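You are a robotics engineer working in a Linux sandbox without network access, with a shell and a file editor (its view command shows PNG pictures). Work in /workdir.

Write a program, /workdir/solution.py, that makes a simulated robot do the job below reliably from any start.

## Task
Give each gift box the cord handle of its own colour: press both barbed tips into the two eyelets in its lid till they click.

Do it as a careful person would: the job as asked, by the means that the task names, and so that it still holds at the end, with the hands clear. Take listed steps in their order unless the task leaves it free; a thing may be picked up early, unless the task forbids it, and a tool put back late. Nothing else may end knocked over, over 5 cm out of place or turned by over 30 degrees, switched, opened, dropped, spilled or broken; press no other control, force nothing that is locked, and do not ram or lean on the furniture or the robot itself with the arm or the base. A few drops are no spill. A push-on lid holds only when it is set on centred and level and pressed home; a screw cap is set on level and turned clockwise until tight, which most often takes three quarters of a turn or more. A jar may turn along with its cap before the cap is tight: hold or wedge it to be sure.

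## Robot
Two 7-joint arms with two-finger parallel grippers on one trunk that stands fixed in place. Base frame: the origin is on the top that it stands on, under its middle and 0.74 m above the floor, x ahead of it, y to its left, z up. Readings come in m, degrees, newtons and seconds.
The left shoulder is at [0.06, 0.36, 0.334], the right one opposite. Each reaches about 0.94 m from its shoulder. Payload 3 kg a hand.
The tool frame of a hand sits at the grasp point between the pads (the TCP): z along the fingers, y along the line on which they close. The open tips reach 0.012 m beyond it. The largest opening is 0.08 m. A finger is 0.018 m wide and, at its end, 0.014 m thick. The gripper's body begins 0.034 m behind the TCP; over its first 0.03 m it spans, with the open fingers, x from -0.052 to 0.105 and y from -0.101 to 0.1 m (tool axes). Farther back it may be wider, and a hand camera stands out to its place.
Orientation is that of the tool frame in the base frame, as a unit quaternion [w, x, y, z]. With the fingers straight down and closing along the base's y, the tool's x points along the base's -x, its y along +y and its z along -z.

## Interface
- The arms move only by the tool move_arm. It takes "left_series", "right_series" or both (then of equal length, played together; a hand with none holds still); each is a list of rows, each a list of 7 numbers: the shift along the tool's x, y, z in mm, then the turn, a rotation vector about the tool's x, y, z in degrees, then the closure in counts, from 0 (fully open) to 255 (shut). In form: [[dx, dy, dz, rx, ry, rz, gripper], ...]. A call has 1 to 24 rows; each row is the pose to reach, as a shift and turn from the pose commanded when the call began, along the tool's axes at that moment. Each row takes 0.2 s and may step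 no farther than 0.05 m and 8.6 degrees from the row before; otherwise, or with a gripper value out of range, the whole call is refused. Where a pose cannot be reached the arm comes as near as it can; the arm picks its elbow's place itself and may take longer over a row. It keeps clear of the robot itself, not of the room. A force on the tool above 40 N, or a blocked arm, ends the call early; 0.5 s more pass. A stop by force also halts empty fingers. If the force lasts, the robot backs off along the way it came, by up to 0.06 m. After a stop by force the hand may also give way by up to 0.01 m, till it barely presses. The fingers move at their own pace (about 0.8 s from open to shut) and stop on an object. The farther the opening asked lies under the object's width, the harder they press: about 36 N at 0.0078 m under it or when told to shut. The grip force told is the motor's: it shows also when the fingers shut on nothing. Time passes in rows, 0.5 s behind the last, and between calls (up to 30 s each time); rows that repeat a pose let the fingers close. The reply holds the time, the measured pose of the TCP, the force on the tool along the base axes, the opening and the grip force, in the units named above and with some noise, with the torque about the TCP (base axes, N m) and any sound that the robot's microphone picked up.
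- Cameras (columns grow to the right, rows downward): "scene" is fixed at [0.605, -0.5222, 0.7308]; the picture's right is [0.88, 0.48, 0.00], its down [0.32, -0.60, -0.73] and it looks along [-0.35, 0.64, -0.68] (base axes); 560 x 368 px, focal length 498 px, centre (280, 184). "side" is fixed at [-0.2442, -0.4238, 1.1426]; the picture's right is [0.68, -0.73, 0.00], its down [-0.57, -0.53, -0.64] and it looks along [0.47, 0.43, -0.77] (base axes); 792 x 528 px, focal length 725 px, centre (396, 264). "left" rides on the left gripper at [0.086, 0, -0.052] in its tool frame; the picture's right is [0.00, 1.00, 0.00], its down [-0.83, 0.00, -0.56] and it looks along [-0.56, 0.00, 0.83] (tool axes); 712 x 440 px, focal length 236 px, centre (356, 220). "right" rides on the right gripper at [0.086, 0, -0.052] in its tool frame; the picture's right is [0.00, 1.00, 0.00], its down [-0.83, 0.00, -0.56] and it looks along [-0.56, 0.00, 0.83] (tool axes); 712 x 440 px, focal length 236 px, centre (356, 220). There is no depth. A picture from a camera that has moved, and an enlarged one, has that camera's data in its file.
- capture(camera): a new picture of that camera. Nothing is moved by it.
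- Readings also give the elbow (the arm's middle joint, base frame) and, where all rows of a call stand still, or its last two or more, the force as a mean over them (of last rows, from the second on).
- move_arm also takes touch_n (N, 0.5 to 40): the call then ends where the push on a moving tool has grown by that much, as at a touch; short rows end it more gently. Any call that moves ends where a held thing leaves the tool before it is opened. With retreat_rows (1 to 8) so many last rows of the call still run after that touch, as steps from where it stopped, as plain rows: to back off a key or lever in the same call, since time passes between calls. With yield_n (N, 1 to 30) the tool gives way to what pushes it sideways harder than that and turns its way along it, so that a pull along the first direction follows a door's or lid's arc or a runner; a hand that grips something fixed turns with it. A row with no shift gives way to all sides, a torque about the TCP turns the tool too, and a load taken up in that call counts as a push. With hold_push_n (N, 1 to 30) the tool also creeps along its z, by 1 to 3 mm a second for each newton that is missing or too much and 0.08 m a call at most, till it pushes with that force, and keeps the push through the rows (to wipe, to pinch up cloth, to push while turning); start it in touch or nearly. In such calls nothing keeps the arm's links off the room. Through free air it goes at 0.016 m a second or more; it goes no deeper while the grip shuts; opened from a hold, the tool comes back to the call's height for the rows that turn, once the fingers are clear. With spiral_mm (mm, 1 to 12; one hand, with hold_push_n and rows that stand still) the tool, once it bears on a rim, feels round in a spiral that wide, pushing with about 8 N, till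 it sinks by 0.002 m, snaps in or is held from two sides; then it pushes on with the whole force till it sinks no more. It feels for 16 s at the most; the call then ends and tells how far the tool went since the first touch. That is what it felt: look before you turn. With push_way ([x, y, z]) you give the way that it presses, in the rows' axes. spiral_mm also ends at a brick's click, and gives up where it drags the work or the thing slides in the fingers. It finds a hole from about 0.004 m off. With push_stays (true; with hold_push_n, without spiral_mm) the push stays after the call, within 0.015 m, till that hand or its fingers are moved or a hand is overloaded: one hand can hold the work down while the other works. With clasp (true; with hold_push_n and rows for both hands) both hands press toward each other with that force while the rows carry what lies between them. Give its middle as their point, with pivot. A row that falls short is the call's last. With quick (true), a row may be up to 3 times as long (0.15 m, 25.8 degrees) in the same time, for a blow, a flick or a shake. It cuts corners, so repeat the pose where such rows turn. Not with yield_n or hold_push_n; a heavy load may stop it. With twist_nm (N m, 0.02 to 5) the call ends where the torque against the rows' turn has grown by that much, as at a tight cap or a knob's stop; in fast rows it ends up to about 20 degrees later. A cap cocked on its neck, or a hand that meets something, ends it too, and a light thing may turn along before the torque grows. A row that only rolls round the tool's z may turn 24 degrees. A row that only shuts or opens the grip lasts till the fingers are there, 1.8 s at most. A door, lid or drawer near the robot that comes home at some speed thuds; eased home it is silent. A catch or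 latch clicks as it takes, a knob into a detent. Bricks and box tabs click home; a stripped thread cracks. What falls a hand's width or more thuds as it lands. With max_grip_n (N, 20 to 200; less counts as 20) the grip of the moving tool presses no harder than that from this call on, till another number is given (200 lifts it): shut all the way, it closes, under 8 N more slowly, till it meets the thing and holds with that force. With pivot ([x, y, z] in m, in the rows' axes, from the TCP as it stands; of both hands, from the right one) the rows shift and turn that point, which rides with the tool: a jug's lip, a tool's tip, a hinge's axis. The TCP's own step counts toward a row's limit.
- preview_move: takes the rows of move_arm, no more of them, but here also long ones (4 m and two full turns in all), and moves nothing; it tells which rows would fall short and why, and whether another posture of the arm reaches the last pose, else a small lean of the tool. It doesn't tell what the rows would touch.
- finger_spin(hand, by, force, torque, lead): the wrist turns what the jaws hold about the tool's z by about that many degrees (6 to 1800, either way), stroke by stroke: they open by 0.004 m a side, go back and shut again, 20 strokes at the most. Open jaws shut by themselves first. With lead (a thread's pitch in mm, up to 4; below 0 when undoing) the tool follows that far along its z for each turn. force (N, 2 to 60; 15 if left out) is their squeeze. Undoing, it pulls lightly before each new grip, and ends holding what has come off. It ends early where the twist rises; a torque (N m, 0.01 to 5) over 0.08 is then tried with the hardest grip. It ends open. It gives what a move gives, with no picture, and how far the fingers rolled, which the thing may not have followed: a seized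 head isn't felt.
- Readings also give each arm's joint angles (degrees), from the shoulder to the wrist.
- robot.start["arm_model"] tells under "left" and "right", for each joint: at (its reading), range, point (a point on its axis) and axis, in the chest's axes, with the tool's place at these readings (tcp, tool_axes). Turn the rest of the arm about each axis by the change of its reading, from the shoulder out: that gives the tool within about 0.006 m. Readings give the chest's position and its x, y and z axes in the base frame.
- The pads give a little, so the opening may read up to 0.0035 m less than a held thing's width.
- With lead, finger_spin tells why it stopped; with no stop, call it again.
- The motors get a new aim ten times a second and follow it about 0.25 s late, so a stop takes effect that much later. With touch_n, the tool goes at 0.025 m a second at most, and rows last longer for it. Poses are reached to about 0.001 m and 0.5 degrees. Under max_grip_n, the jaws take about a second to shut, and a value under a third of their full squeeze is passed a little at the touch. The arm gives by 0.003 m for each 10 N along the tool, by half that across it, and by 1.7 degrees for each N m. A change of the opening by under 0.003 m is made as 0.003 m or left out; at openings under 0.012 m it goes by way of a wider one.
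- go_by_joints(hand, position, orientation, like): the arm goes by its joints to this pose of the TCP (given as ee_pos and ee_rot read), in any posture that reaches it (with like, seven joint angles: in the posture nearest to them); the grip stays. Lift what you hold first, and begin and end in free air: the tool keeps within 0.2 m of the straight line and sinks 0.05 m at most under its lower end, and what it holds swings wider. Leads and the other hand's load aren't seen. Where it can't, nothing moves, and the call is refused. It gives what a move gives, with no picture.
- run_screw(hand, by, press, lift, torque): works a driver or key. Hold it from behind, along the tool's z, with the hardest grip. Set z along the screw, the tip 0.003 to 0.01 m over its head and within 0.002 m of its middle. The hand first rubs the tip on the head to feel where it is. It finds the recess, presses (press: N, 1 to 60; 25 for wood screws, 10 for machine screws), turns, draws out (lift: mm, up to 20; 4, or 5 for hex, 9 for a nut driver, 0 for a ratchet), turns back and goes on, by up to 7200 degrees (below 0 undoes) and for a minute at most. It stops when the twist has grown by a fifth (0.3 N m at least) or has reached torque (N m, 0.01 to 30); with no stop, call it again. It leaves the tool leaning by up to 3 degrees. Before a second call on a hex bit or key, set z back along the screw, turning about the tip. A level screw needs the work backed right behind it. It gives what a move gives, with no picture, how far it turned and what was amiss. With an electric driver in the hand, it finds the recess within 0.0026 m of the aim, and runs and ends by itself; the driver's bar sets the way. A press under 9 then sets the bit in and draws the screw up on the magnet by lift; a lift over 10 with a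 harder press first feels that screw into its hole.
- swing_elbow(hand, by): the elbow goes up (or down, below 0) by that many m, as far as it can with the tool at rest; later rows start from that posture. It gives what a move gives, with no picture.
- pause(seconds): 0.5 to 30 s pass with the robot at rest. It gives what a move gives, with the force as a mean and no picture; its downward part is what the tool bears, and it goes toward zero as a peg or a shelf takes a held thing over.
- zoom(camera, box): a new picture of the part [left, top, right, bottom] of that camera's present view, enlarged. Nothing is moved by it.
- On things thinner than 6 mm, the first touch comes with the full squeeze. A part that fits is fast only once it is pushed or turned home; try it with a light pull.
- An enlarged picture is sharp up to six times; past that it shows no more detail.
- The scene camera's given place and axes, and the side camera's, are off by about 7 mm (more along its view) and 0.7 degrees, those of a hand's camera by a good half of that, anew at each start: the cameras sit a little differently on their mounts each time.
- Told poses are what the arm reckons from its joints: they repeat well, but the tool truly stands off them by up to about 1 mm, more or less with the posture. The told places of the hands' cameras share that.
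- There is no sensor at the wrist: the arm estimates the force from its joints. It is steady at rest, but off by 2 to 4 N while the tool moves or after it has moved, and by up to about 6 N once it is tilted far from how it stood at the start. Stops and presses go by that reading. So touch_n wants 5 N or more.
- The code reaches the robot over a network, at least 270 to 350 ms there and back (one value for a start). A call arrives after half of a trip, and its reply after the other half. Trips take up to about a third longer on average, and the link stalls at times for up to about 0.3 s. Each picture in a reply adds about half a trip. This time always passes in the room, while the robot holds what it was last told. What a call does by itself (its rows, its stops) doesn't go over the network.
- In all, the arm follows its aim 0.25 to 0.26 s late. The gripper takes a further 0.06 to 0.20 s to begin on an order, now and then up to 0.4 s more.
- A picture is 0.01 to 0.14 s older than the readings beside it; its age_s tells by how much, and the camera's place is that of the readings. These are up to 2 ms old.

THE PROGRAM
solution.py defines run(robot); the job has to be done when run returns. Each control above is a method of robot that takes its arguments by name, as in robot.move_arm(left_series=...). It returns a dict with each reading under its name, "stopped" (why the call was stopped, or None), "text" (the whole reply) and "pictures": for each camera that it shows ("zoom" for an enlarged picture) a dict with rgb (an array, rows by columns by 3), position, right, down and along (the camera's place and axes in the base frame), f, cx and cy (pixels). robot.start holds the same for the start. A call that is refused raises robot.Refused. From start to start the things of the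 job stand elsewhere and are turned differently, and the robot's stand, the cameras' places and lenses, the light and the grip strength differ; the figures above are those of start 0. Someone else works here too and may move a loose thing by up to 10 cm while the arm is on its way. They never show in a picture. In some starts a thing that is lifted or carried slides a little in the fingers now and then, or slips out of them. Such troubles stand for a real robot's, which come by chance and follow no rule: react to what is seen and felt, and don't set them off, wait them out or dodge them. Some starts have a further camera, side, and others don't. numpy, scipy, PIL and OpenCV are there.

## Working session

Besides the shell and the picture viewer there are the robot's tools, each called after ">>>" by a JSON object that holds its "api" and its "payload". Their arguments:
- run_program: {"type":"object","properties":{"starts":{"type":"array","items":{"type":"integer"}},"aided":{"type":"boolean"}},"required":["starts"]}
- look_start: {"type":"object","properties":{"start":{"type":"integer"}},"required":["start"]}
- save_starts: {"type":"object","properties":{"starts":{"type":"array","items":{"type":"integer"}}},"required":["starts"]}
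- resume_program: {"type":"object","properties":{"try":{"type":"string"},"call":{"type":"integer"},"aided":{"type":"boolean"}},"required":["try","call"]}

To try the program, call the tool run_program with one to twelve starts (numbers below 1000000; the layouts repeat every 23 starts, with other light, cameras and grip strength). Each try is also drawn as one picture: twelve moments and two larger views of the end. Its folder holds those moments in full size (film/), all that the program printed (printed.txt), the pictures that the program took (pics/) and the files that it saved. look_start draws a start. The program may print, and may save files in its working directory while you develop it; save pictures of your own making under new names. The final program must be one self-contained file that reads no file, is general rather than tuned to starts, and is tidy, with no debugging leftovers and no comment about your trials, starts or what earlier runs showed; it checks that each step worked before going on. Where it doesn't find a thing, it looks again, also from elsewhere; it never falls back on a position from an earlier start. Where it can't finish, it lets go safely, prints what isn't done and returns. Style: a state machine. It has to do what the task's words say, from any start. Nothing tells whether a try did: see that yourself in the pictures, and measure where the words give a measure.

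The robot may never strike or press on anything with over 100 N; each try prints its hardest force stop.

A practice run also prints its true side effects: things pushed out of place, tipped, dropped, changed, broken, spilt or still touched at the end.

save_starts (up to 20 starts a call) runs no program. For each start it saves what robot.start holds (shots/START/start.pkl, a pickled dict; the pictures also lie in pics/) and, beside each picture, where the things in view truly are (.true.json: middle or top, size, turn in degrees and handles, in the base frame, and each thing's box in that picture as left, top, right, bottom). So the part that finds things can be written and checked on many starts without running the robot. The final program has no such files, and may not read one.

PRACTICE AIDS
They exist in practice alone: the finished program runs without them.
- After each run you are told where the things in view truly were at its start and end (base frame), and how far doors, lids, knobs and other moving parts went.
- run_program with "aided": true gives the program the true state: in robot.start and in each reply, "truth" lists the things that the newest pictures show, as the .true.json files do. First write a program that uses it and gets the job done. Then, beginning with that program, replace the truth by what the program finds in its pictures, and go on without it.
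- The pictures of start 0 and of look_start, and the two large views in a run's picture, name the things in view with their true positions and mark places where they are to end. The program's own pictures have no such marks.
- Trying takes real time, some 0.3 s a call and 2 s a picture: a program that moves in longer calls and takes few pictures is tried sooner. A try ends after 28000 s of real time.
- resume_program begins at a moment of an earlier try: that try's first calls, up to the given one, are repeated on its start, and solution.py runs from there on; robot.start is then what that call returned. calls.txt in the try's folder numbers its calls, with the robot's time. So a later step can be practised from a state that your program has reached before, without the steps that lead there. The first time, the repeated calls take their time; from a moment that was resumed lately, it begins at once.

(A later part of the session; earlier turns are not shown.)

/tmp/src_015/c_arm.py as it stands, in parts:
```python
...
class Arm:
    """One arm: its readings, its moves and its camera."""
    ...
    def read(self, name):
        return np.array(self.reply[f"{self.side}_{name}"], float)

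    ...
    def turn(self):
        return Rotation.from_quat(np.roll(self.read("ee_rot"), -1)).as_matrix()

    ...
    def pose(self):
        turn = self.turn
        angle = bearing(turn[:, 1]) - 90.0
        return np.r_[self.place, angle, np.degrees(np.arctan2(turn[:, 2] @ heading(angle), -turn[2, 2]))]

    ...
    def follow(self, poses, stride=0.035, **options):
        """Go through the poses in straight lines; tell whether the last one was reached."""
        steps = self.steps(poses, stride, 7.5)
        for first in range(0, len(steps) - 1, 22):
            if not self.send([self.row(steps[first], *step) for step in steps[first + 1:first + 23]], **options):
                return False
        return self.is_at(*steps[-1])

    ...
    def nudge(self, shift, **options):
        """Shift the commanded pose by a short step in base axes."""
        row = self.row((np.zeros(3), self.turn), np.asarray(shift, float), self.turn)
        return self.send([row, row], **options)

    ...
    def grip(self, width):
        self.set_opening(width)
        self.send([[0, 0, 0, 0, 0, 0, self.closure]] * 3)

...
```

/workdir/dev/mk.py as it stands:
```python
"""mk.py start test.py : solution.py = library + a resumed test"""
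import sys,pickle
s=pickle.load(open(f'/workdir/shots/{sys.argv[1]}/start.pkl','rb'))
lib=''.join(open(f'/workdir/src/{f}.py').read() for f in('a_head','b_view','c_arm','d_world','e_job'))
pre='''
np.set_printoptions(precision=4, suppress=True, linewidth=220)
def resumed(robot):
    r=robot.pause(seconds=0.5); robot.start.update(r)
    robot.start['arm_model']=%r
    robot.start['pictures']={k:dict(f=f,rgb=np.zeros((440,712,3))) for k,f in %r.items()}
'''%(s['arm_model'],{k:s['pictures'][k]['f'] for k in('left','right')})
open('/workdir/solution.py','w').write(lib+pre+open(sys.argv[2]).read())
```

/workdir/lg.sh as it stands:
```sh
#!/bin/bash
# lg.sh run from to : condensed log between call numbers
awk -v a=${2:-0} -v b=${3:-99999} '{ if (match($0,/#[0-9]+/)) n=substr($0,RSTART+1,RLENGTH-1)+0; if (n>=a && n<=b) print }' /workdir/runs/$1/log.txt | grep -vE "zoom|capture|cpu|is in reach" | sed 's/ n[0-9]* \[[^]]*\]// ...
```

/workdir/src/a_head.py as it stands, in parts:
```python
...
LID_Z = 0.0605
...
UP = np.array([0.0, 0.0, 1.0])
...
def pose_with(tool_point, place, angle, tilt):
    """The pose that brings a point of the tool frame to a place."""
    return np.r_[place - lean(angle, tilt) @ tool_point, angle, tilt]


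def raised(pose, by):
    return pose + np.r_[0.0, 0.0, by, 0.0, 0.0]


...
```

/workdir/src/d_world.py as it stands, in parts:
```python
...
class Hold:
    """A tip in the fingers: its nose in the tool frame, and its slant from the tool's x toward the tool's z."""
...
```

View /workdir/runs/017_start8/film.png

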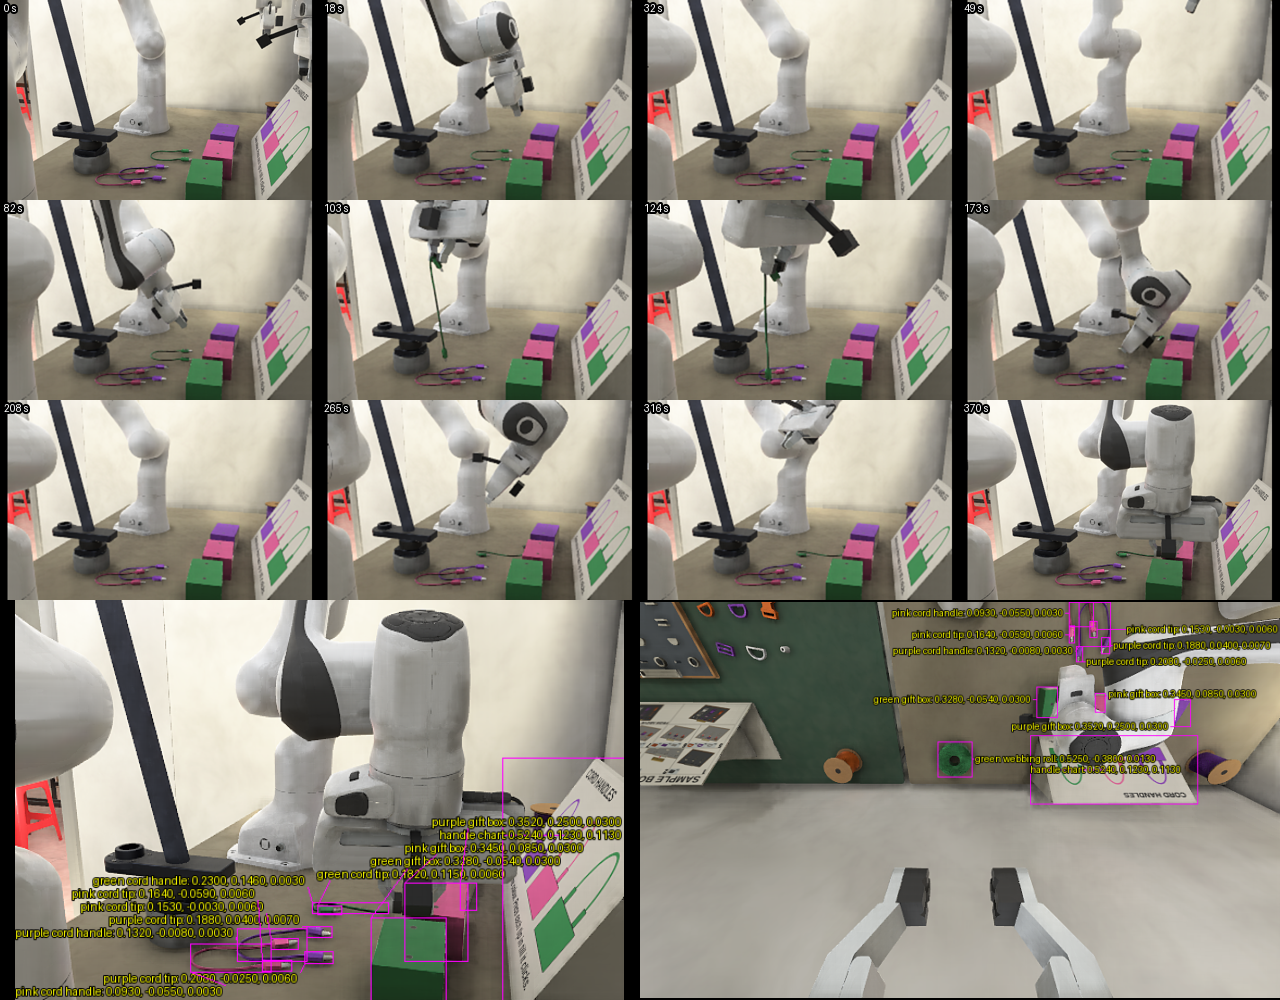

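```bash
cd /workdir && cat > solution.py <<'EOF'
def run(robot):
    row=[[0,0,0,0,0,0,255]]*8
    r=robot.move_arm(left_series=row,right_series=row)
    r2=robot.pause(seconds=2)
    print('gf',r['left_gripper_force'],r['right_gripper_force'],r2['left_gripper_force'],r2['right_gripper_force'])
EOF
```

```text
(no output)
```

>>> {"api": "run_program", "payload": {"starts": [0,8,5,31,54,1], "aided": true}}

```text
start 0: the program ran to its end; ended at 6 s after 2 calls; force stops 0; side effects: none; picture: runs/018_start0/film.png
truly, at the start (base frame, m): purple cord handle middle [0.228, 0.011, 0.003]; purple cord tip middle [0.293, 0.051, 0.007], turned -81.0 degrees; purple cord tip middle [0.302, -0.008, 0.007], turned -81.0 degrees; pink cord handle middle [0.237, -0.12, 0.003]; pink cord tip middle [0.296, -0.073, 0.007], turned -75.0 degrees; pink cord tip middle [0.312, -0.131, 0.007], turned -75.0 degrees; green cord handle middle [0.24, 0.312, 0.003]; green cord tip middle [0.316, 0.306, 0.007], turned -118.0 degrees; green cord tip middle [0.288, 0.253, 0.007], turned -118.0 degrees; purple cord spool middle [0.635, 0.53, 0.045], turned -90.0 degrees; purple gift box middle [0.449, 0.236, 0.03], turned -78.0 degrees; handle chart middle [0.613, 0.127, 0.113], turned -92.0 degrees; green gift box middle [0.445, -0.124, 0.03], turned -117.0 degrees; pink gift box middle [0.435, 0.044, 0.03], turned -84.0 degrees; green webbing roll middle [0.625, -0.38, 0.013], turned -90.0 degrees
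truly, at the end (base frame, m): purple cord handle middle [0.228, 0.011, 0.003]; purple cord tip middle [0.293, 0.051, 0.007], turned -81.0 degrees; purple cord tip middle [0.302, -0.008, 0.007], turned -81.0 degrees; pink cord handle middle [0.237, -0.12, 0.003]; pink cord tip middle [0.296, -0.073, 0.007], turned -75.0 degrees; pink cord tip middle [0.312, -0.131, 0.007], turned -75.0 degrees; green cord handle middle [0.24, 0.312, 0.003]; green cord tip middle [0.316, 0.306, 0.007], turned -118.0 degrees; green cord tip middle [0.288, 0.253, 0.007], turned -118.0 degrees; purple cord spool middle [0.635, 0.53, 0.045], turned -90.0 degrees; purple gift box middle [0.449, 0.236, 0.03], turned -78.0 degrees; handle chart middle [0.613, 0.127, 0.113], turned -92.0 degrees; green gift box middle [0.445, -0.124, 0.03], turned -117.0 degrees; pink gift box middle [0.435, 0.044, 0.03], turned -84.0 degrees; green webbing roll middle [0.625, -0.38, 0.013], turned -90.0 degrees
gf 27.9 25.5 28.0 25.8

start 8: the program ran to its end; ended at 6 s after 2 calls; force stops 0; side effects: none; picture: runs/018_start8/film.png
truly, at the start (base frame, m): purple cord handle middle [0.135, -0.011, 0.003]; purple cord tip middle [0.197, 0.039, 0.006], turned -80.0 degrees; purple cord tip middle [0.208, -0.025, 0.006], turned -81.0 degrees; pink cord handle middle [0.093, -0.055, 0.003]; pink cord tip middle [0.153, -0.003, 0.006], turned -61.0 degrees; pink cord tip middle [0.164, -0.059, 0.006], turned -70.0 degrees; green cord handle middle [0.179, 0.12, 0.003]; green cord tip middle [0.242, 0.163, 0.007], turned -79.0 degrees; green cord tip middle [0.253, 0.104, 0.007], turned -79.0 degrees; handle chart middle [0.524, 0.123, 0.113], turned -89.0 degrees; purple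 cord spool middle [0.535, 0.53, 0.045], turned -90.0 degrees; pink gift box middle [0.345, 0.085, 0.03], turned -90.0 degrees; green gift box middle [0.328, -0.054, 0.03], turned -86.0 degrees; purple gift box middle [0.352, 0.25, 0.03], turned -96.0 degrees
truly, at the end (base frame, m): purple cord handle middle [0.135, -0.011, 0.003]; purple cord tip middle [0.197, 0.039, 0.006], turned -80.0 degrees; purple cord tip middle [0.208, -0.025, 0.006], turned -81.0 degrees; pink cord handle middle [0.093, -0.055, 0.003]; pink cord tip middle [0.153, -0.003, 0.006], turned -61.0 degrees; pink cord tip middle [0.164, -0.059, 0.006], turned -70.0 degrees; green cord handle middle [0.179, 0.12, 0.003]; green cord tip middle [0.242, 0.163, 0.007], turned -79.0 degrees; green cord tip middle [0.253, 0.104, 0.007], turned -79.0 degrees; handle chart middle [0.524, 0.123, 0.113], turned -89.0 degrees; purple cord spool middle [0.535, 0.53, 0.045], turned -90.0 degrees; pink gift box middle [0.345, 0.085, 0.03], turned -90.0 degrees; green gift box middle [0.328, -0.054, 0.03], turned -86.0 degrees; purple gift box middle [0.352, 0.25, 0.03], turned -96.0 degrees
gf 17.2 18.3 16.5 18.0

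start 5: the program ran to its end; ended at 6 s after 2 calls; force stops 0; side effects: none; picture: runs/018_start5/film.png
truly, at the start (base frame, m): purple cord handle middle [0.163, -0.056, 0.003]; purple cord tip middle [0.212, 0.001, 0.007], turned -64.0 degrees; purple cord tip middle [0.238, -0.052, 0.007], turned -64.0 degrees; pink cord handle middle [0.031, -0.139, 0.003]; pink cord tip middle [0.1, -0.106, 0.007], turned -88.0 degrees; pink cord tip middle [0.102, -0.166, 0.007], turned -88.0 degrees; green cord handle middle [0.13, 0.116, 0.003]; green cord tip middle [0.167, 0.183, 0.007], turned -52.0 degrees; green cord tip middle [0.204, 0.136, 0.007], turned -52.0 degrees; handle chart middle [0.527, 0.024, 0.113], turned -89.0 degrees; purple cord spool middle [0.535, 0.43, 0.045], turned -90.0 degrees; purple gift box middle [0.317, 0.124, 0.03], turned -87.0 degrees; green gift box middle [0.338, -0.206, 0.03], turned -83.0 degrees; pink gift box middle [0.347, -0.05, 0.03], turned -106.0 degrees; green webbing roll middle [0.525, -0.48, 0.013], turned -90.0 degrees
truly, at the end (base frame, m): purple cord handle middle [0.163, -0.056, 0.003]; purple cord tip middle [0.212, 0.001, 0.007], turned -64.0 degrees; purple cord tip middle [0.238, -0.052, 0.007], turned -64.0 degrees; pink cord handle middle [0.031, -0.139, 0.003]; pink cord tip middle [0.1, -0.106, 0.007], turned -88.0 degrees; pink cord tip middle [0.102, -0.166, 0.007], turned -88.0 degrees; green cord handle middle [0.13, 0.116, 0.003]; green cord tip middle [0.167, 0.183, 0.007], turned -52.0 degrees; green cord tip middle [0.204, 0.136, 0.007], turned -52.0 degrees; handle chart middle [0.527, 0.024, 0.113], turned -89.0 degrees; purple cord spool middle [0.535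, 0.43, 0.045], turned -90.0 degrees; purple gift box middle [0.317, 0.124, 0.03], turned -87.0 degrees; green gift box middle [0.338, -0.206, 0.03], turned -83.0 degrees; pink gift box middle [0.347, -0.05, 0.03], turned -106.0 degrees; green webbing roll middle [0.525, -0.48, 0.013], turned -90.0 degrees
gf 21.5 23.3 22.2 23.7

start 31: the program ran to its end; ended at 6 s after 2 calls; force stops 0; side effects: none; picture: runs/018_start31/film.png
truly, at the start (base frame, m): purple cord handle middle [0.135, -0.011, 0.003]; purple cord tip middle [0.197, 0.039, 0.006], turned -80.0 degrees; purple cord tip middle [0.208, -0.025, 0.006], turned -81.0 degrees; pink cord handle middle [0.093, -0.055, 0.003]; pink cord tip middle [0.153, -0.003, 0.006], turned -61.0 degrees; pink cord tip middle [0.164, -0.059, 0.006], turned -70.0 degrees; green cord handle middle [0.179, 0.12, 0.003]; green cord tip middle [0.242, 0.163, 0.007], turned -79.0 degrees; green cord tip middle [0.253, 0.104, 0.007], turned -79.0 degrees; handle chart middle [0.524, 0.123, 0.113], turned -89.0 degrees; purple cord spool middle [0.535, 0.53, 0.045], turned -90.0 degrees; purple gift box middle [0.352, 0.25, 0.03], turned -96.0 degrees; green gift box middle [0.328, -0.054, 0.03], turned -86.0 degrees; pink gift box middle [0.345, 0.085, 0.03], turned -90.0 degrees
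truly, at the end (base frame, m): purple cord handle middle [0.135, -0.011, 0.003]; purple cord tip middle [0.197, 0.039, 0.006], turned -80.0 degrees; purple cord tip middle [0.208, -0.025, 0.006], turned -81.0 degrees; pink cord handle middle [0.093, -0.055, 0.003]; pink cord tip middle [0.153, -0.003, 0.006], turned -61.0 degrees; pink cord tip middle [0.164, -0.059, 0.006], turned -70.0 degrees; green cord handle middle [0.179, 0.12, 0.003]; green cord tip middle [0.242, 0.163, 0.007], turned -79.0 degrees; green cord tip middle [0.253, 0.104, 0.007], turned -79.0 degrees; handle chart middle [0.524, 0.123, 0.113], turned -89.0 degrees; purple cord spool middle [0.535, 0.53, 0.045], turned -90.0 degrees; purple gift box middle [0.352, 0.25, 0.03], turned -96.0 degrees; green gift box middle [0.328, -0.054, 0.03], turned -86.0 degrees; pink gift box middle [0.345, 0.085, 0.03], turned -90.0 degrees
gf 30.8 30.9 31.1 30.8

start 54: the program ran to its end; ended at 6 s after 2 calls; force stops 0; side effects: none; picture: runs/018_start54/film.png
truly, at the start (base frame, m): purple cord handle middle [0.135, -0.011, 0.003]; purple cord tip middle [0.197, 0.039, 0.006], turned -80.0 degrees; purple cord tip middle [0.208, -0.025, 0.006], turned -81.0 degrees; pink cord handle middle [0.093, -0.055, 0.003]; pink cord tip middle [0.153, -0.003, 0.006], turned -61.0 degrees; pink cord tip middle [0.164, -0.059, 0.006], turned -70.0 degrees; green cord handle middle [0.179, 0.12, 0.003]; green cord tip middle [0.242, 0.163, 0.007], turned -79.0 degrees; green cord tip middle [0.253, 0.104, 0.007], turned -79.0 degrees; purple cord spool middle [0.535, 0.53, 0.045], turned -90.0 degrees; handle chart middle [0.524, 0.123, 0.113], turned -89.0 degrees; green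 gift box middle [0.328, -0.054, 0.03], turned -86.0 degrees; pink gift box middle [0.345, 0.085, 0.03], turned -90.0 degrees; purple gift box middle [0.352, 0.25, 0.03], turned -96.0 degrees; green webbing roll middle [0.525, -0.38, 0.013], turned -90.0 degrees
truly, at the end (base frame, m): purple cord handle middle [0.135, -0.011, 0.003]; purple cord tip middle [0.197, 0.039, 0.006], turned -80.0 degrees; purple cord tip middle [0.208, -0.025, 0.006], turned -81.0 degrees; pink cord handle middle [0.093, -0.055, 0.003]; pink cord tip middle [0.153, -0.003, 0.006], turned -61.0 degrees; pink cord tip middle [0.164, -0.059, 0.006], turned -70.0 degrees; green cord handle middle [0.179, 0.12, 0.003]; green cord tip middle [0.242, 0.163, 0.007], turned -79.0 degrees; green cord tip middle [0.253, 0.104, 0.007], turned -79.0 degrees; purple cord spool middle [0.535, 0.53, 0.045], turned -90.0 degrees; handle chart middle [0.524, 0.123, 0.113], turned -89.0 degrees; green gift box middle [0.328, -0.054, 0.03], turned -86.0 degrees; pink gift box middle [0.345, 0.085, 0.03], turned -90.0 degrees; purple gift box middle [0.352, 0.25, 0.03], turned -96.0 degrees; green webbing roll middle [0.525, -0.38, 0.013], turned -90.0 degrees
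gf 29.2 29.3 29.2 29.4

start 1: the program ran to its end; ended at 6 s after 2 calls; force stops 0; side effects: none; picture: runs/018_start1/film.png
truly, at the start (base frame, m): purple cord handle middle [0.247, -0.017, 0.003]; purple cord tip middle [0.319, -0.015, 0.007], turned -107.0 degrees; purple cord tip middle [0.301, -0.074, 0.006], turned -107.0 degrees; pink cord handle middle [0.2, -0.2, 0.003]; pink cord tip middle [0.245, -0.138, 0.007], turned -59.0 degrees; pink cord tip middle [0.276, -0.19, 0.007], turned -59.0 degrees; green cord handle middle [0.174, -0.031, 0.003]; green cord tip middle [0.213, 0.034, 0.006], turned -59.0 degrees; green cord tip middle [0.243, -0.012, 0.007], turned -66.0 degrees; green gift box middle [0.451, -0.274, 0.03], turned -104.0 degrees; handle chart middle [0.616, -0.127, 0.113], turned -93.0 degrees; purple gift box middle [0.422, 0.1, 0.03], turned -62.0 degrees; purple cord spool middle [0.635, 0.38, 0.045], turned -90.0 degrees; pink gift box middle [0.414, -0.056, 0.03], turned -79.0 degrees; green webbing roll middle [0.625, -0.53, 0.013], turned -90.0 degrees
truly, at the end (base frame, m): purple cord handle middle [0.247, -0.017, 0.003]; purple cord tip middle [0.319, -0.015, 0.007], turned -107.0 degrees; purple cord tip middle [0.301, -0.074, 0.006], turned -107.0 degrees; pink cord handle middle [0.2, -0.2, 0.003]; pink cord tip middle [0.245, -0.138, 0.007], turned -59.0 degrees; pink cord tip middle [0.276, -0.19, 0.007], turned -59.0 degrees; green cord handle middle [0.174, -0.031, 0.003]; green cord tip middle [0.213, 0.034, 0.006], turned -59.0 degrees; green cord tip middle [0.243, -0.012, 0.007], turned -66.0 degrees; green gift box middle [0.451, -0.274, 0.03], turned -104.0 degrees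; handle chart middle [0.616, -0.127, 0.113], turned -93.0 degrees; purple gift box middle [0.422, 0.1, 0.03], turned -62.0 degrees; purple cord spool middle [0.635, 0.38, 0.045], turned -90.0 degrees; pink gift box middle [0.414, -0.056, 0.03], turned -79.0 degrees; green webbing roll middle [0.625, -0.53, 0.013], turned -90.0 degrees
gf 26.9 26.4 27.4 26.3
```

```bash
cd /workdir && grep mounts runs/016_start0/log.txt; ./lg.sh 016_start0 46 60 200; grep -c REFUSED runs/016_start0/log.txt; sed -n '48,56p' runs/016_start0/calls.txt; python - <<'EOF'
import json,glob
print(open(glob.glob('/workdir/shots/0/pics/*right.true.json')[0]).read()[:700])
EOF
```

```text
  mounts [-0.126  -1.9889  1.5445 -7.3634 -0.3139 -5.9704] [ 2.5662 -0.0864 -1.6863 -4.4624 -6.2953  0.7476]
 #46 96.8 go_by_joints r -> [0.2733 0.1961 0.3205] F [-0.1 0.2 0.3] w 0.0114 q [-10. 42. 94. 119. -64. 63. 70.]
 plan right hue -80 cost 4.0 first [ 0.273 0.196 0.32 40. 19.187] last [ 0.411 0.165 0.14 40. 54.187] about 0
locate_eyelet @96.8 #47
 hold [19.6539 -0.06 26.5169] 35.8 -> [19.2215 -0.5701 26.17 ] 35.8
 #51 102.9 move_arm r -> [0.4486 0.1935 0.1193] F [-0.8 -0.2 -0.6] w 0.0114 q [ -3. 59. 62. 116. -141. 46. 108.]
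 boxes -80 [0.4496 0.2361] 101.5 [0 0] m0; -23 [0.4351 0.0448] 95.9 [0 0] m0; 132 [ 0.4448 -0.123 ] 63.1 [0 0] m0
aim @102.9 #51
 hold [19.2215 -0.5701 26.17 ] 35.8 -> [18.9781 -1.0821 26.478 ] 35.8
 boxes -80 [0.4494 0.2364] 101.5 [0 0] m0; -23 [0.4351 0.0448] 95.9 [0 0] m0; 132 [ 0.4448 -0.123 ] 63.1 [0 0] m0
press @102.9 #53
 #54 105.6 move_arm r -> [0.4483 0.1951 0.0955] F [-1.1 -0.2 -0.2] w 0.0114 q [ -2. 61. 60. 114. -144. 47. 110.]
 #55 106.9 move_arm r -> [0.4489 0.1951 0.0888] F [ 0.1 -1.5 3. ] w 0.0114 q [ -1. 62. 59. 114. -145. 47. 110.]
 #56 108.1 move_arm r -> [0.4487 0.195 0.0871] F [-0.9 -0.7 6.5] w 0.0114 q [ -1. 62. 59. 114. -145. 47. 110.]
 #57 109.3 move_arm r -> [0.4486 0.195 0.0844] F [-0.5 -1.1 7.5] w 0.0114 q [ -2. 64. 60. 114. -146. 48. 109.]
 #58 110.5 move_arm r -> [0.4484 0.195 0.0833] F [-0.9 -1.6 11.6] w 0.0114 q [ -2. 64. 60. 114. -146. 48. 109.]
 #59 111.7 move_arm r -> [0.4489 0.195 0.079 ] F [-0.6 -1.3 9. ] w 0.0114 q [ -2. 65. 60. 114. -147. 48. 109.] <heard: snap>
 #60 113.0 move_arm r -> [0.449 0.195 0.0789] F [-0.4 -0.2 5. ] w 0.0114 q [ -2. 65. 60. 114. -146. 48. 109.]
let_go @113.0 #60
0
48 97.5 s zoom
49 98.5 s capture
50 99.0 s zoom
51 102.9 s move_arm
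52 103.2 s zoom
53 104.3 s zoom
54 105.6 s move_arm
55 106.9 s move_arm
56 108.1 s move_arm
{"time_s": 0.0, "things": [{"name": "purple cord handle", "centre": [0.228, 0.011, 0.003], "corners": [[0.194, 0.029, 0.002], [0.201, -0.017, 0.002], [0.285, -0.011, 0.007], [0.276, 0.048, 0.007]], "top_z": 0.007}, {"name": "purple cord tip", "centre": [0.293, 0.051, 0.007], "size": [0.013, 0.013, 0.036], "yaw": -81.0, "tilt": 90, "foot_top_z": [0.0, 0.013]}, {"name": "purple cord tip", "centre": [0.302, -0.008, 0.007], "size": [0.013, 0.013, 0.036], "yaw": -81.0, "tilt": 90, "foot_top_z": [0.0, 0.013]}, {"name": "pink cord handle", "centre": [0.237, -0.12, 0.003], "corners": [[0.201, -0.105, 0.002], [0.213, -0.151, 0.002], [0.296, -0.135, 0.007], [0.28, -0.077, 0.007]], "top_z": 0.007}, {"n
```

```bash
cd /workdir && cat > dev/e9.py <<'EOF'
def run(robot):
    resumed(robot); A=Arm(robot,'right'); A.closure=255.0
    hold=Hold(np.array([18.9781,-1.0821,26.478])/1000,35.8)
    def rep(tag,pic=True):
        o='## %s p %s F %s w %.4f gf %.1f %s'%(tag,A.place*1000,A.read('wrist_force'),A.read('gripper_width'),A.read('gripper_force'),[l for l in A.reply['text'].split('\n') if 'heard' in l or 'stopped' in l])
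        if pic:
            r=robot.zoom(camera='right',box=[270,165,442,271])
            for t in r.get('truth') or []:
                if 'tip' in t['name'] and t['centre'][2]>0.05: o+=' T %s'%({k:v for k,v in t.items() if k in('centre','yaw','tilt')})
        print(o)
    rep('start')
    E=A.place+A.turn@hold.nose; E[2]=LID_Z; h=A.pose[3]
    A.nudge(0.001*UP); rep('relaxed',False)
    A.grip(0.018); rep('open'); A.reply=robot.pause(seconds=2); rep('later')
    end=np.array([0,0,0.012])
    A.follow([pose_with(end,E+0.026*UP,h,30.0),pose_with(end,E+0.036*UP,h,5.0)],stride=0.012); rep('above')
    A.grip(0.0065); rep('closed')
    for k in range(7):
        A.nudge(-0.003*UP); rep('down%d'%k,k%2)
        if 'snap' in A.reply['text'] or A.read('wrist_force')[2]>30: break
    A.grip(0.028); A.follow([raised(A.pose,0.06)]); rep('end')
EOF
python dev/mk.py 0 dev/e9.py
```

```text
(no output)
```

>>> {"api": "resume_program", "payload": {"try": "016_start0", "call": 57, "aided": true}}

```text
start 0: the program ran to its end; ended at 137 s after 24 calls; force stops 0; side effects: none; picture: runs/019_start0/film.png
truly, at the start (base frame, m): purple cord handle middle [0.228, 0.011, 0.003]; purple cord tip middle [0.293, 0.051, 0.007], turned -81.0 degrees; purple cord tip middle [0.302, -0.008, 0.007], turned -81.0 degrees; pink cord handle middle [0.237, -0.12, 0.003]; pink cord tip middle [0.296, -0.073, 0.007], turned -75.0 degrees; pink cord tip middle [0.312, -0.131, 0.007], turned -75.0 degrees; green cord handle middle [0.24, 0.312, 0.003]; green cord tip middle [0.316, 0.306, 0.007], turned -118.0 degrees; green cord tip middle [0.288, 0.253, 0.007], turned -118.0 degrees; purple cord spool middle [0.635, 0.53, 0.045], turned -90.0 degrees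; purple gift box middle [0.449, 0.236, 0.03], turned -78.0 degrees; handle chart middle [0.613, 0.127, 0.113], turned -92.0 degrees; green gift box middle [0.445, -0.124, 0.03], turned -117.0 degrees; pink gift box middle [0.435, 0.044, 0.03], turned -84.0 degrees; green webbing roll middle [0.625, -0.38, 0.013], turned -90.0 degrees
truly, at the end (base frame, m): purple cord handle middle [0.397, 0.232, 0.041]; purple cord tip middle [0.456, 0.202, 0.072], turned 127.0 degrees; purple cord tip middle [0.301, 0.206, 0.007], turned 134.0 degrees; pink cord handle middle [0.237, -0.12, 0.003]; pink cord tip middle [0.296, -0.073, 0.007], turned -75.0 degrees; pink cord tip middle [0.312, -0.131, 0.007], turned -75.0 degrees; green cord handle middle [0.24, 0.312, 0.003]; green cord tip middle [0.316, 0.306, 0.007], turned -118.0 degrees; green cord tip middle [0.288, 0.253, 0.007], turned -118.0 degrees; purple gift box middle [0.449, 0.236, 0.03], turned -78.0 degrees; pink gift box middle [0.435, 0.044, 0.03], turned -84.0 degrees; handle chart middle [0.613, 0.127, 0.113], turned -92.0 degrees; green gift box middle [0.445, -0.124, 0.03], turned -117.0 degrees; purple cord spool middle [0.635, 0.53, 0.045], turned -90.0 degrees
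## start p [448.6 195.1  84.7] F [-0.4 -1.1  7.6] w 0.0114 gf 35.7 [] T {'centre': [0.456, 0.201, 0.072], 'yaw': 129.0, 'tilt': 1}
## relaxed p [448.6 195.1  84.7] F [-0.2  0.   4.2] w 0.0114 gf 35.7 []
## open p [448.8 195.4  83.1] F [-1.6  1.4  0.8] w 0.0185 gf 0.1 [] T {'centre': [0.456, 0.201, 0.072], 'yaw': 129.0, 'tilt': 1}
## later p [448.8 195.3  83.1] F [-1.5  1.5  0.9] w 0.0185 gf 0.1 [] T {'centre': [0.456, 0.201, 0.072], 'yaw': 129.0, 'tilt': 1}
## above p [456.4 200.5 108.8] F [ 0.1 -0.7 -0.9] w 0.0185 gf 0.1 [] T {'centre': [0.456, 0.202, 0.072], 'yaw': 129.0, 'tilt': 2}
## closed p [456.5 200.5 108.9] F [ 0.  -0.6 -0.8] w 0.0068 gf 0.1 [] T {'centre': [0.456, 0.202, 0.072], 'yaw': 129.0, 'tilt': 2}
## down0 p [456.4 200.4 105.1] F [-0.5 -0.3 -0.9] w 0.0068 gf 0.3 []
## down1 p [456.6 200.5 102.8] F [ 0.   0.  -0.1] w 0.0068 gf 0.6 [] T {'centre': [0.456, 0.202, 0.072], 'yaw': 129.0, 'tilt': 2}
## down2 p [455.7 200.5 101.7] F [-0.2  0.6  4.7] w 0.0070 gf 0.5 []
## down3 p [455.9 200.7 101.4] F [-0.9  0.5  9. ] w 0.0070 gf 1.0 [] T {'centre': [0.456, 0.202, 0.072], 'yaw': 129.0, 'tilt': 3}
## down4 p [455.9 201.5 101. ] F [-0.6  0.1 14.6] w 0.0070 gf 0.1 []
## down5 p [455.9 202.1 100.5] F [-0.8  0.9 17.6] w 0.0070 gf 0.8 [] T {'centre': [0.456, 0.203, 0.071], 'yaw': 129.0, 'tilt': 6}
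## down6 p [455.8 202.3 100.4] F [-1.4 -1.  23.3] w 0.0070 gf 0.1 []
## end p [456.8 200.5 147.8] F [-0.4  0.6 -0.9] w 0.0279 gf 0.1 [] T {'centre': [0.456, 0.202, 0.072], 'yaw': 127.0, 'tilt': 2}
```

```bash
cd /workdir; ls runs | tail -1; ls runs/019_start0/pics/*.png; cat montage.py | head -20
```

```text
019_start0
runs/019_start0/pics/076_zoom.png
runs/019_start0/pics/079_zoom.png
runs/019_start0/pics/082_zoom.png
runs/019_start0/pics/084_zoom.png
runs/019_start0/pics/086_zoom.png
runs/019_start0/pics/090_zoom.png
runs/019_start0/pics/093_zoom.png
runs/019_start0/pics/097_zoom.png
runs/019_start0/pics/101_zoom.png
import sys, pickle, numpy as np, cv2
from PIL import Image
def mont(ims, cols):
    h=max(i.shape[0] for i in ims); w=max(i.shape[1] for i in ims)
    rows=(len(ims)+cols-1)//cols
    o=np.zeros((rows*h,cols*w,3),np.uint8)
    for k,i in enumerate(ims):
        r,c=divmod(k,cols); o[r*h:r*h+i.shape[0],c*w:c*w+i.shape[1]]=i
    return o
if __name__=='__main__':
    cam=sys.argv[1]; ims=[]
    for s in sys.argv[3:]:
        d=pickle.load(open(f'shots/{s}/start.pkl','rb'))
        if cam in d['pictures']:
            im=d['pictures'][cam]['rgb'].copy(); cv2.putText(im,s,(5,20),0,0.7,(255,255,0),2); ims.append(im)
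    Image.fromarray(mont(ims,3)).save(sys.argv[2])
```

```bash
cd /workdir; ls; wc -l src/*.py; cat build.sh; cat src/a_head.py
```

```text
build.sh
dev
lg.sh
montage.py
mp.py
pics
runs
shots
solution.py
src
start0
  154 src/a_head.py
  361 src/b_view.py
  187 src/c_arm.py
  427 src/d_world.py
  375 src/e_job.py
 1504 total
#!/bin/bash
cd /workdir; cat src/a_head.py src/b_view.py src/c_arm.py src/d_world.py src/e_job.py > solution.py
if [ "$1" != final ]; then cat dev/dbg.py >> solution.py; fi
python -m py_compile solution.py && rm -rf __pycache__ && wc -l solution.py
"""Give each gift box the cord handle of its own colour.

A tip is taken off the table with leaning fingers, turned barb-down and pressed
into an eyelet till it clicks. While the first tip is carried to its box, the
second is laid out on the table where a hand can take it next.

Lengths are in m and angles in degrees. A hand pose is (x, y, z, heading, tilt).
"""
from dataclasses import dataclass, field, replace
from itertools import product

import cv2
import numpy as np
from scipy.ndimage import gaussian_filter1d, map_coordinates
from scipy.optimize import least_squares, minimize
from scipy.spatial.transform import Rotation

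# The things.
USUAL_BOXES = 3
BOX_HALF = np.array([0.060, 0.0375, 0.030])
LID_Z = 0.0605
EYELET_GAP = 0.072
EYELET_RADIUS = 0.0035
SLEEVE_LENGTH = 0.024
SLEEVE_RADIUS = 0.0063
BARB_LENGTH = 0.012
TIP_LENGTH = SLEEVE_LENGTH + BARB_LENGTH
CORD_LENGTH = 0.21
# A tip's outline: how far behind the nose, and how far from the axis.
TIP_PROFILE = np.array([(0, 0), (0, 1.55), (4, 2.9), (4, 2.2), (8, 2.9), (8, 2.2), (12, 2.9),
                        (12, 5.15), (13, 6.0), (31.1, 6.0), (36.15, 3.05), (36.15, 0)]) / 1000

# The hand.
CAMERA_AT = np.array([0.086, 0.0, -0.052])
CAMERA_AXES = np.array([[0.0, 1.0, 0.0], [-0.827, 0.0, -0.562], [-0.562, 0.0, 0.827]]).T
PARK_JOINTS = np.array([0.0, -40.0, 0.0, 100.0, 0.0, 120.0, 0.0])

# The method.
GRIP_BACK = 0.019
HEEL_BACK = 0.088
OPENING = 0.028
CAGE = 0.018
CARRY_Z = 0.34
LAY_OUT = 0.165
TRAIL = 0.18
HOVER = 0.028
SLANTS = (43.0, 50.0, 36.0)
PRESS_HEADINGS = np.arange(-150.0, 151.0, 10.0)
# While the second tip lands: how far out from the eyelet, how high, how much more upright and how far swung the hand is.
LAY_OUT_PATH = ((0.175, 0.32, 35, 1.0), (0.175, 0.245, 30, 1.0), (0.12, 0.17, 15, 0.6), (0.06, 0.125, 5, 0.2))
# Camera places for a view of the table; distance, heading and tilt for views of the eyelets.
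VIEWPOINTS = ((0.30, 0.0, 0.50), (0.24, 0.2, 0.40), (0.24, -0.2, 0.40), (0.42, 0.15, 0.42), (0.42, -0.15, 0.42))
CALIBRATION_VIEWS = ((0.2, 0.0, 15.0), (0.27, 55.0, -15.0), (0.2, 0.0, -25.0), (0.27, -55.0, -15.0))
# Where to feel for an eyelet: ahead of and to the left of where it was seen.
SEARCH = np.array([(0, 0), (-1, 0), (1, 0), (-2, 0), (2, 0), (-0.5, 0.8), (0.5, -0.8), (0.5, 0.8), (-0.5, -0.8)]) * 0.0024
DETOUR_COST = 3.0
PATIENCE = 12

UP = np.array([0.0, 0.0, 1.0])
SIDE = np.array([0.0, 1.0, 0.0])
LEVEL = np.array([1.0, 1.0, 0.0])


# ---------------------------------------------------------------- geometry

def heading(angle):
    """Level unit vector(s) at this angle from the base's x."""
    a = np.radians(angle)
    return np.stack([np.cos(a), np.sin(a), np.zeros_like(a)], -1)


def bearing(vector):
    return float(np.degrees(np.arctan2(vector[1], vector[0])))


def unit(vector):
    return vector / np.linalg.norm(vector, axis=-1, keepdims=True)


def wrap(angle):
    return (angle + 180.0) % 360.0 - 180.0


def lean(angle, tilt):
    """Tool axes with the fingers leaning from straight down toward a heading, the camera behind them."""
    ahead, side = heading(angle), heading(np.add(angle, 90.0))
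    t = np.radians(tilt)[..., None]
    x = -np.cos(t) * ahead - np.sin(t) * UP
    z = np.sin(t) * ahead - np.cos(t) * UP
    return np.stack([x, np.broadcast_to(side, x.shape), z], -1)


def frames(poses):
    poses = np.asarray(poses, float)
    return poses[..., :3], lean(poses[..., 3], poses[..., 4])


def pose_with(tool_point, place, angle, tilt):
    """The pose that brings a point of the tool frame to a place."""
    return np.r_[place - lean(angle, tilt) @ tool_point, angle, tilt]


def raised(pose, by):
    return pose + np.r_[0.0, 0.0, by, 0.0, 0.0]


def at_height(pose, z):
    return raised(pose, z - pose[2])


def backed_off(pose):
    """The pose drawn back along the fingers and a little up."""
    return pose + np.r_[0.025 * UP - 0.06 * lean(*pose[3:])[:, 2], 0.0, 0.0]


def looking_at(target, distance, angle, tilt):
    """The pose that has the target in the middle of the hand camera's picture."""
    return pose_with(CAMERA_AT + distance * CAMERA_AXES[:, 2], target, angle, tilt)


def block_distance(points, centre, angle, half):
    axes = np.array([heading(angle), heading(angle + 90.0), UP]).T
    out = np.abs((points - centre) @ axes) - half
    return np.linalg.norm(np.maximum(out, 0.0), axis=-1) + np.minimum(out.max(-1), 0.0)


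def rod_distance(points, start, end, radius):
    start, way = np.asarray(start, float), np.subtract(end, start)
    share = np.clip((points - start) @ way / (way @ way), 0.0, 1.0)
    return np.linalg.norm(points - start - share[..., None] * way, axis=-1) - radius


def block_skin(low, high, spacing=21.0):
    """Points all over a block's faces, as spheres of no radius."""
    ticks = [np.linspace(a, b, int(np.ceil((b - a) / spacing)) + 1) for a, b in zip(low, high)]
    grid = np.array(list(product(*ticks)))
    skin = grid[((grid == low) | (grid == high)).any(1)]
    return np.c_[skin, np.zeros(len(skin))]


def hand_spheres():
    """The hand, its camera and the wrist as (x, y, z, radius) in the tool frame; the fingers are apart."""
    body = [block_skin((-17, -102, -60), (17, 102, -34)), block_skin((-28, -102, -110), (28, 102, -70)),
            block_skin((-52, -17, -83), (-30, 17, -45)), block_skin((75, -14, -84), (110, 14, -49)),
            [(x, 0, -105 + 0.4 * x, 8) for x in (40, 55, 70)],
            [(0, 0, z, 48) for z in (-130, -165, -200, -235)],
            [(0, y, -145, 25) for y in (-70, 70)]]
    gap = OPENING * 500
    fingers = [(x, side * (gap + y), z, 0) for x in (-9, 9) for side in (-1, 1)
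               for y, z in ((0, 12), (14, 12), (14, -6), (26, -24))]
    return np.vstack(body) / 1000, np.array(fingers) / 1000


HAND_BODY, HAND_FINGERS = hand_spheres()
```

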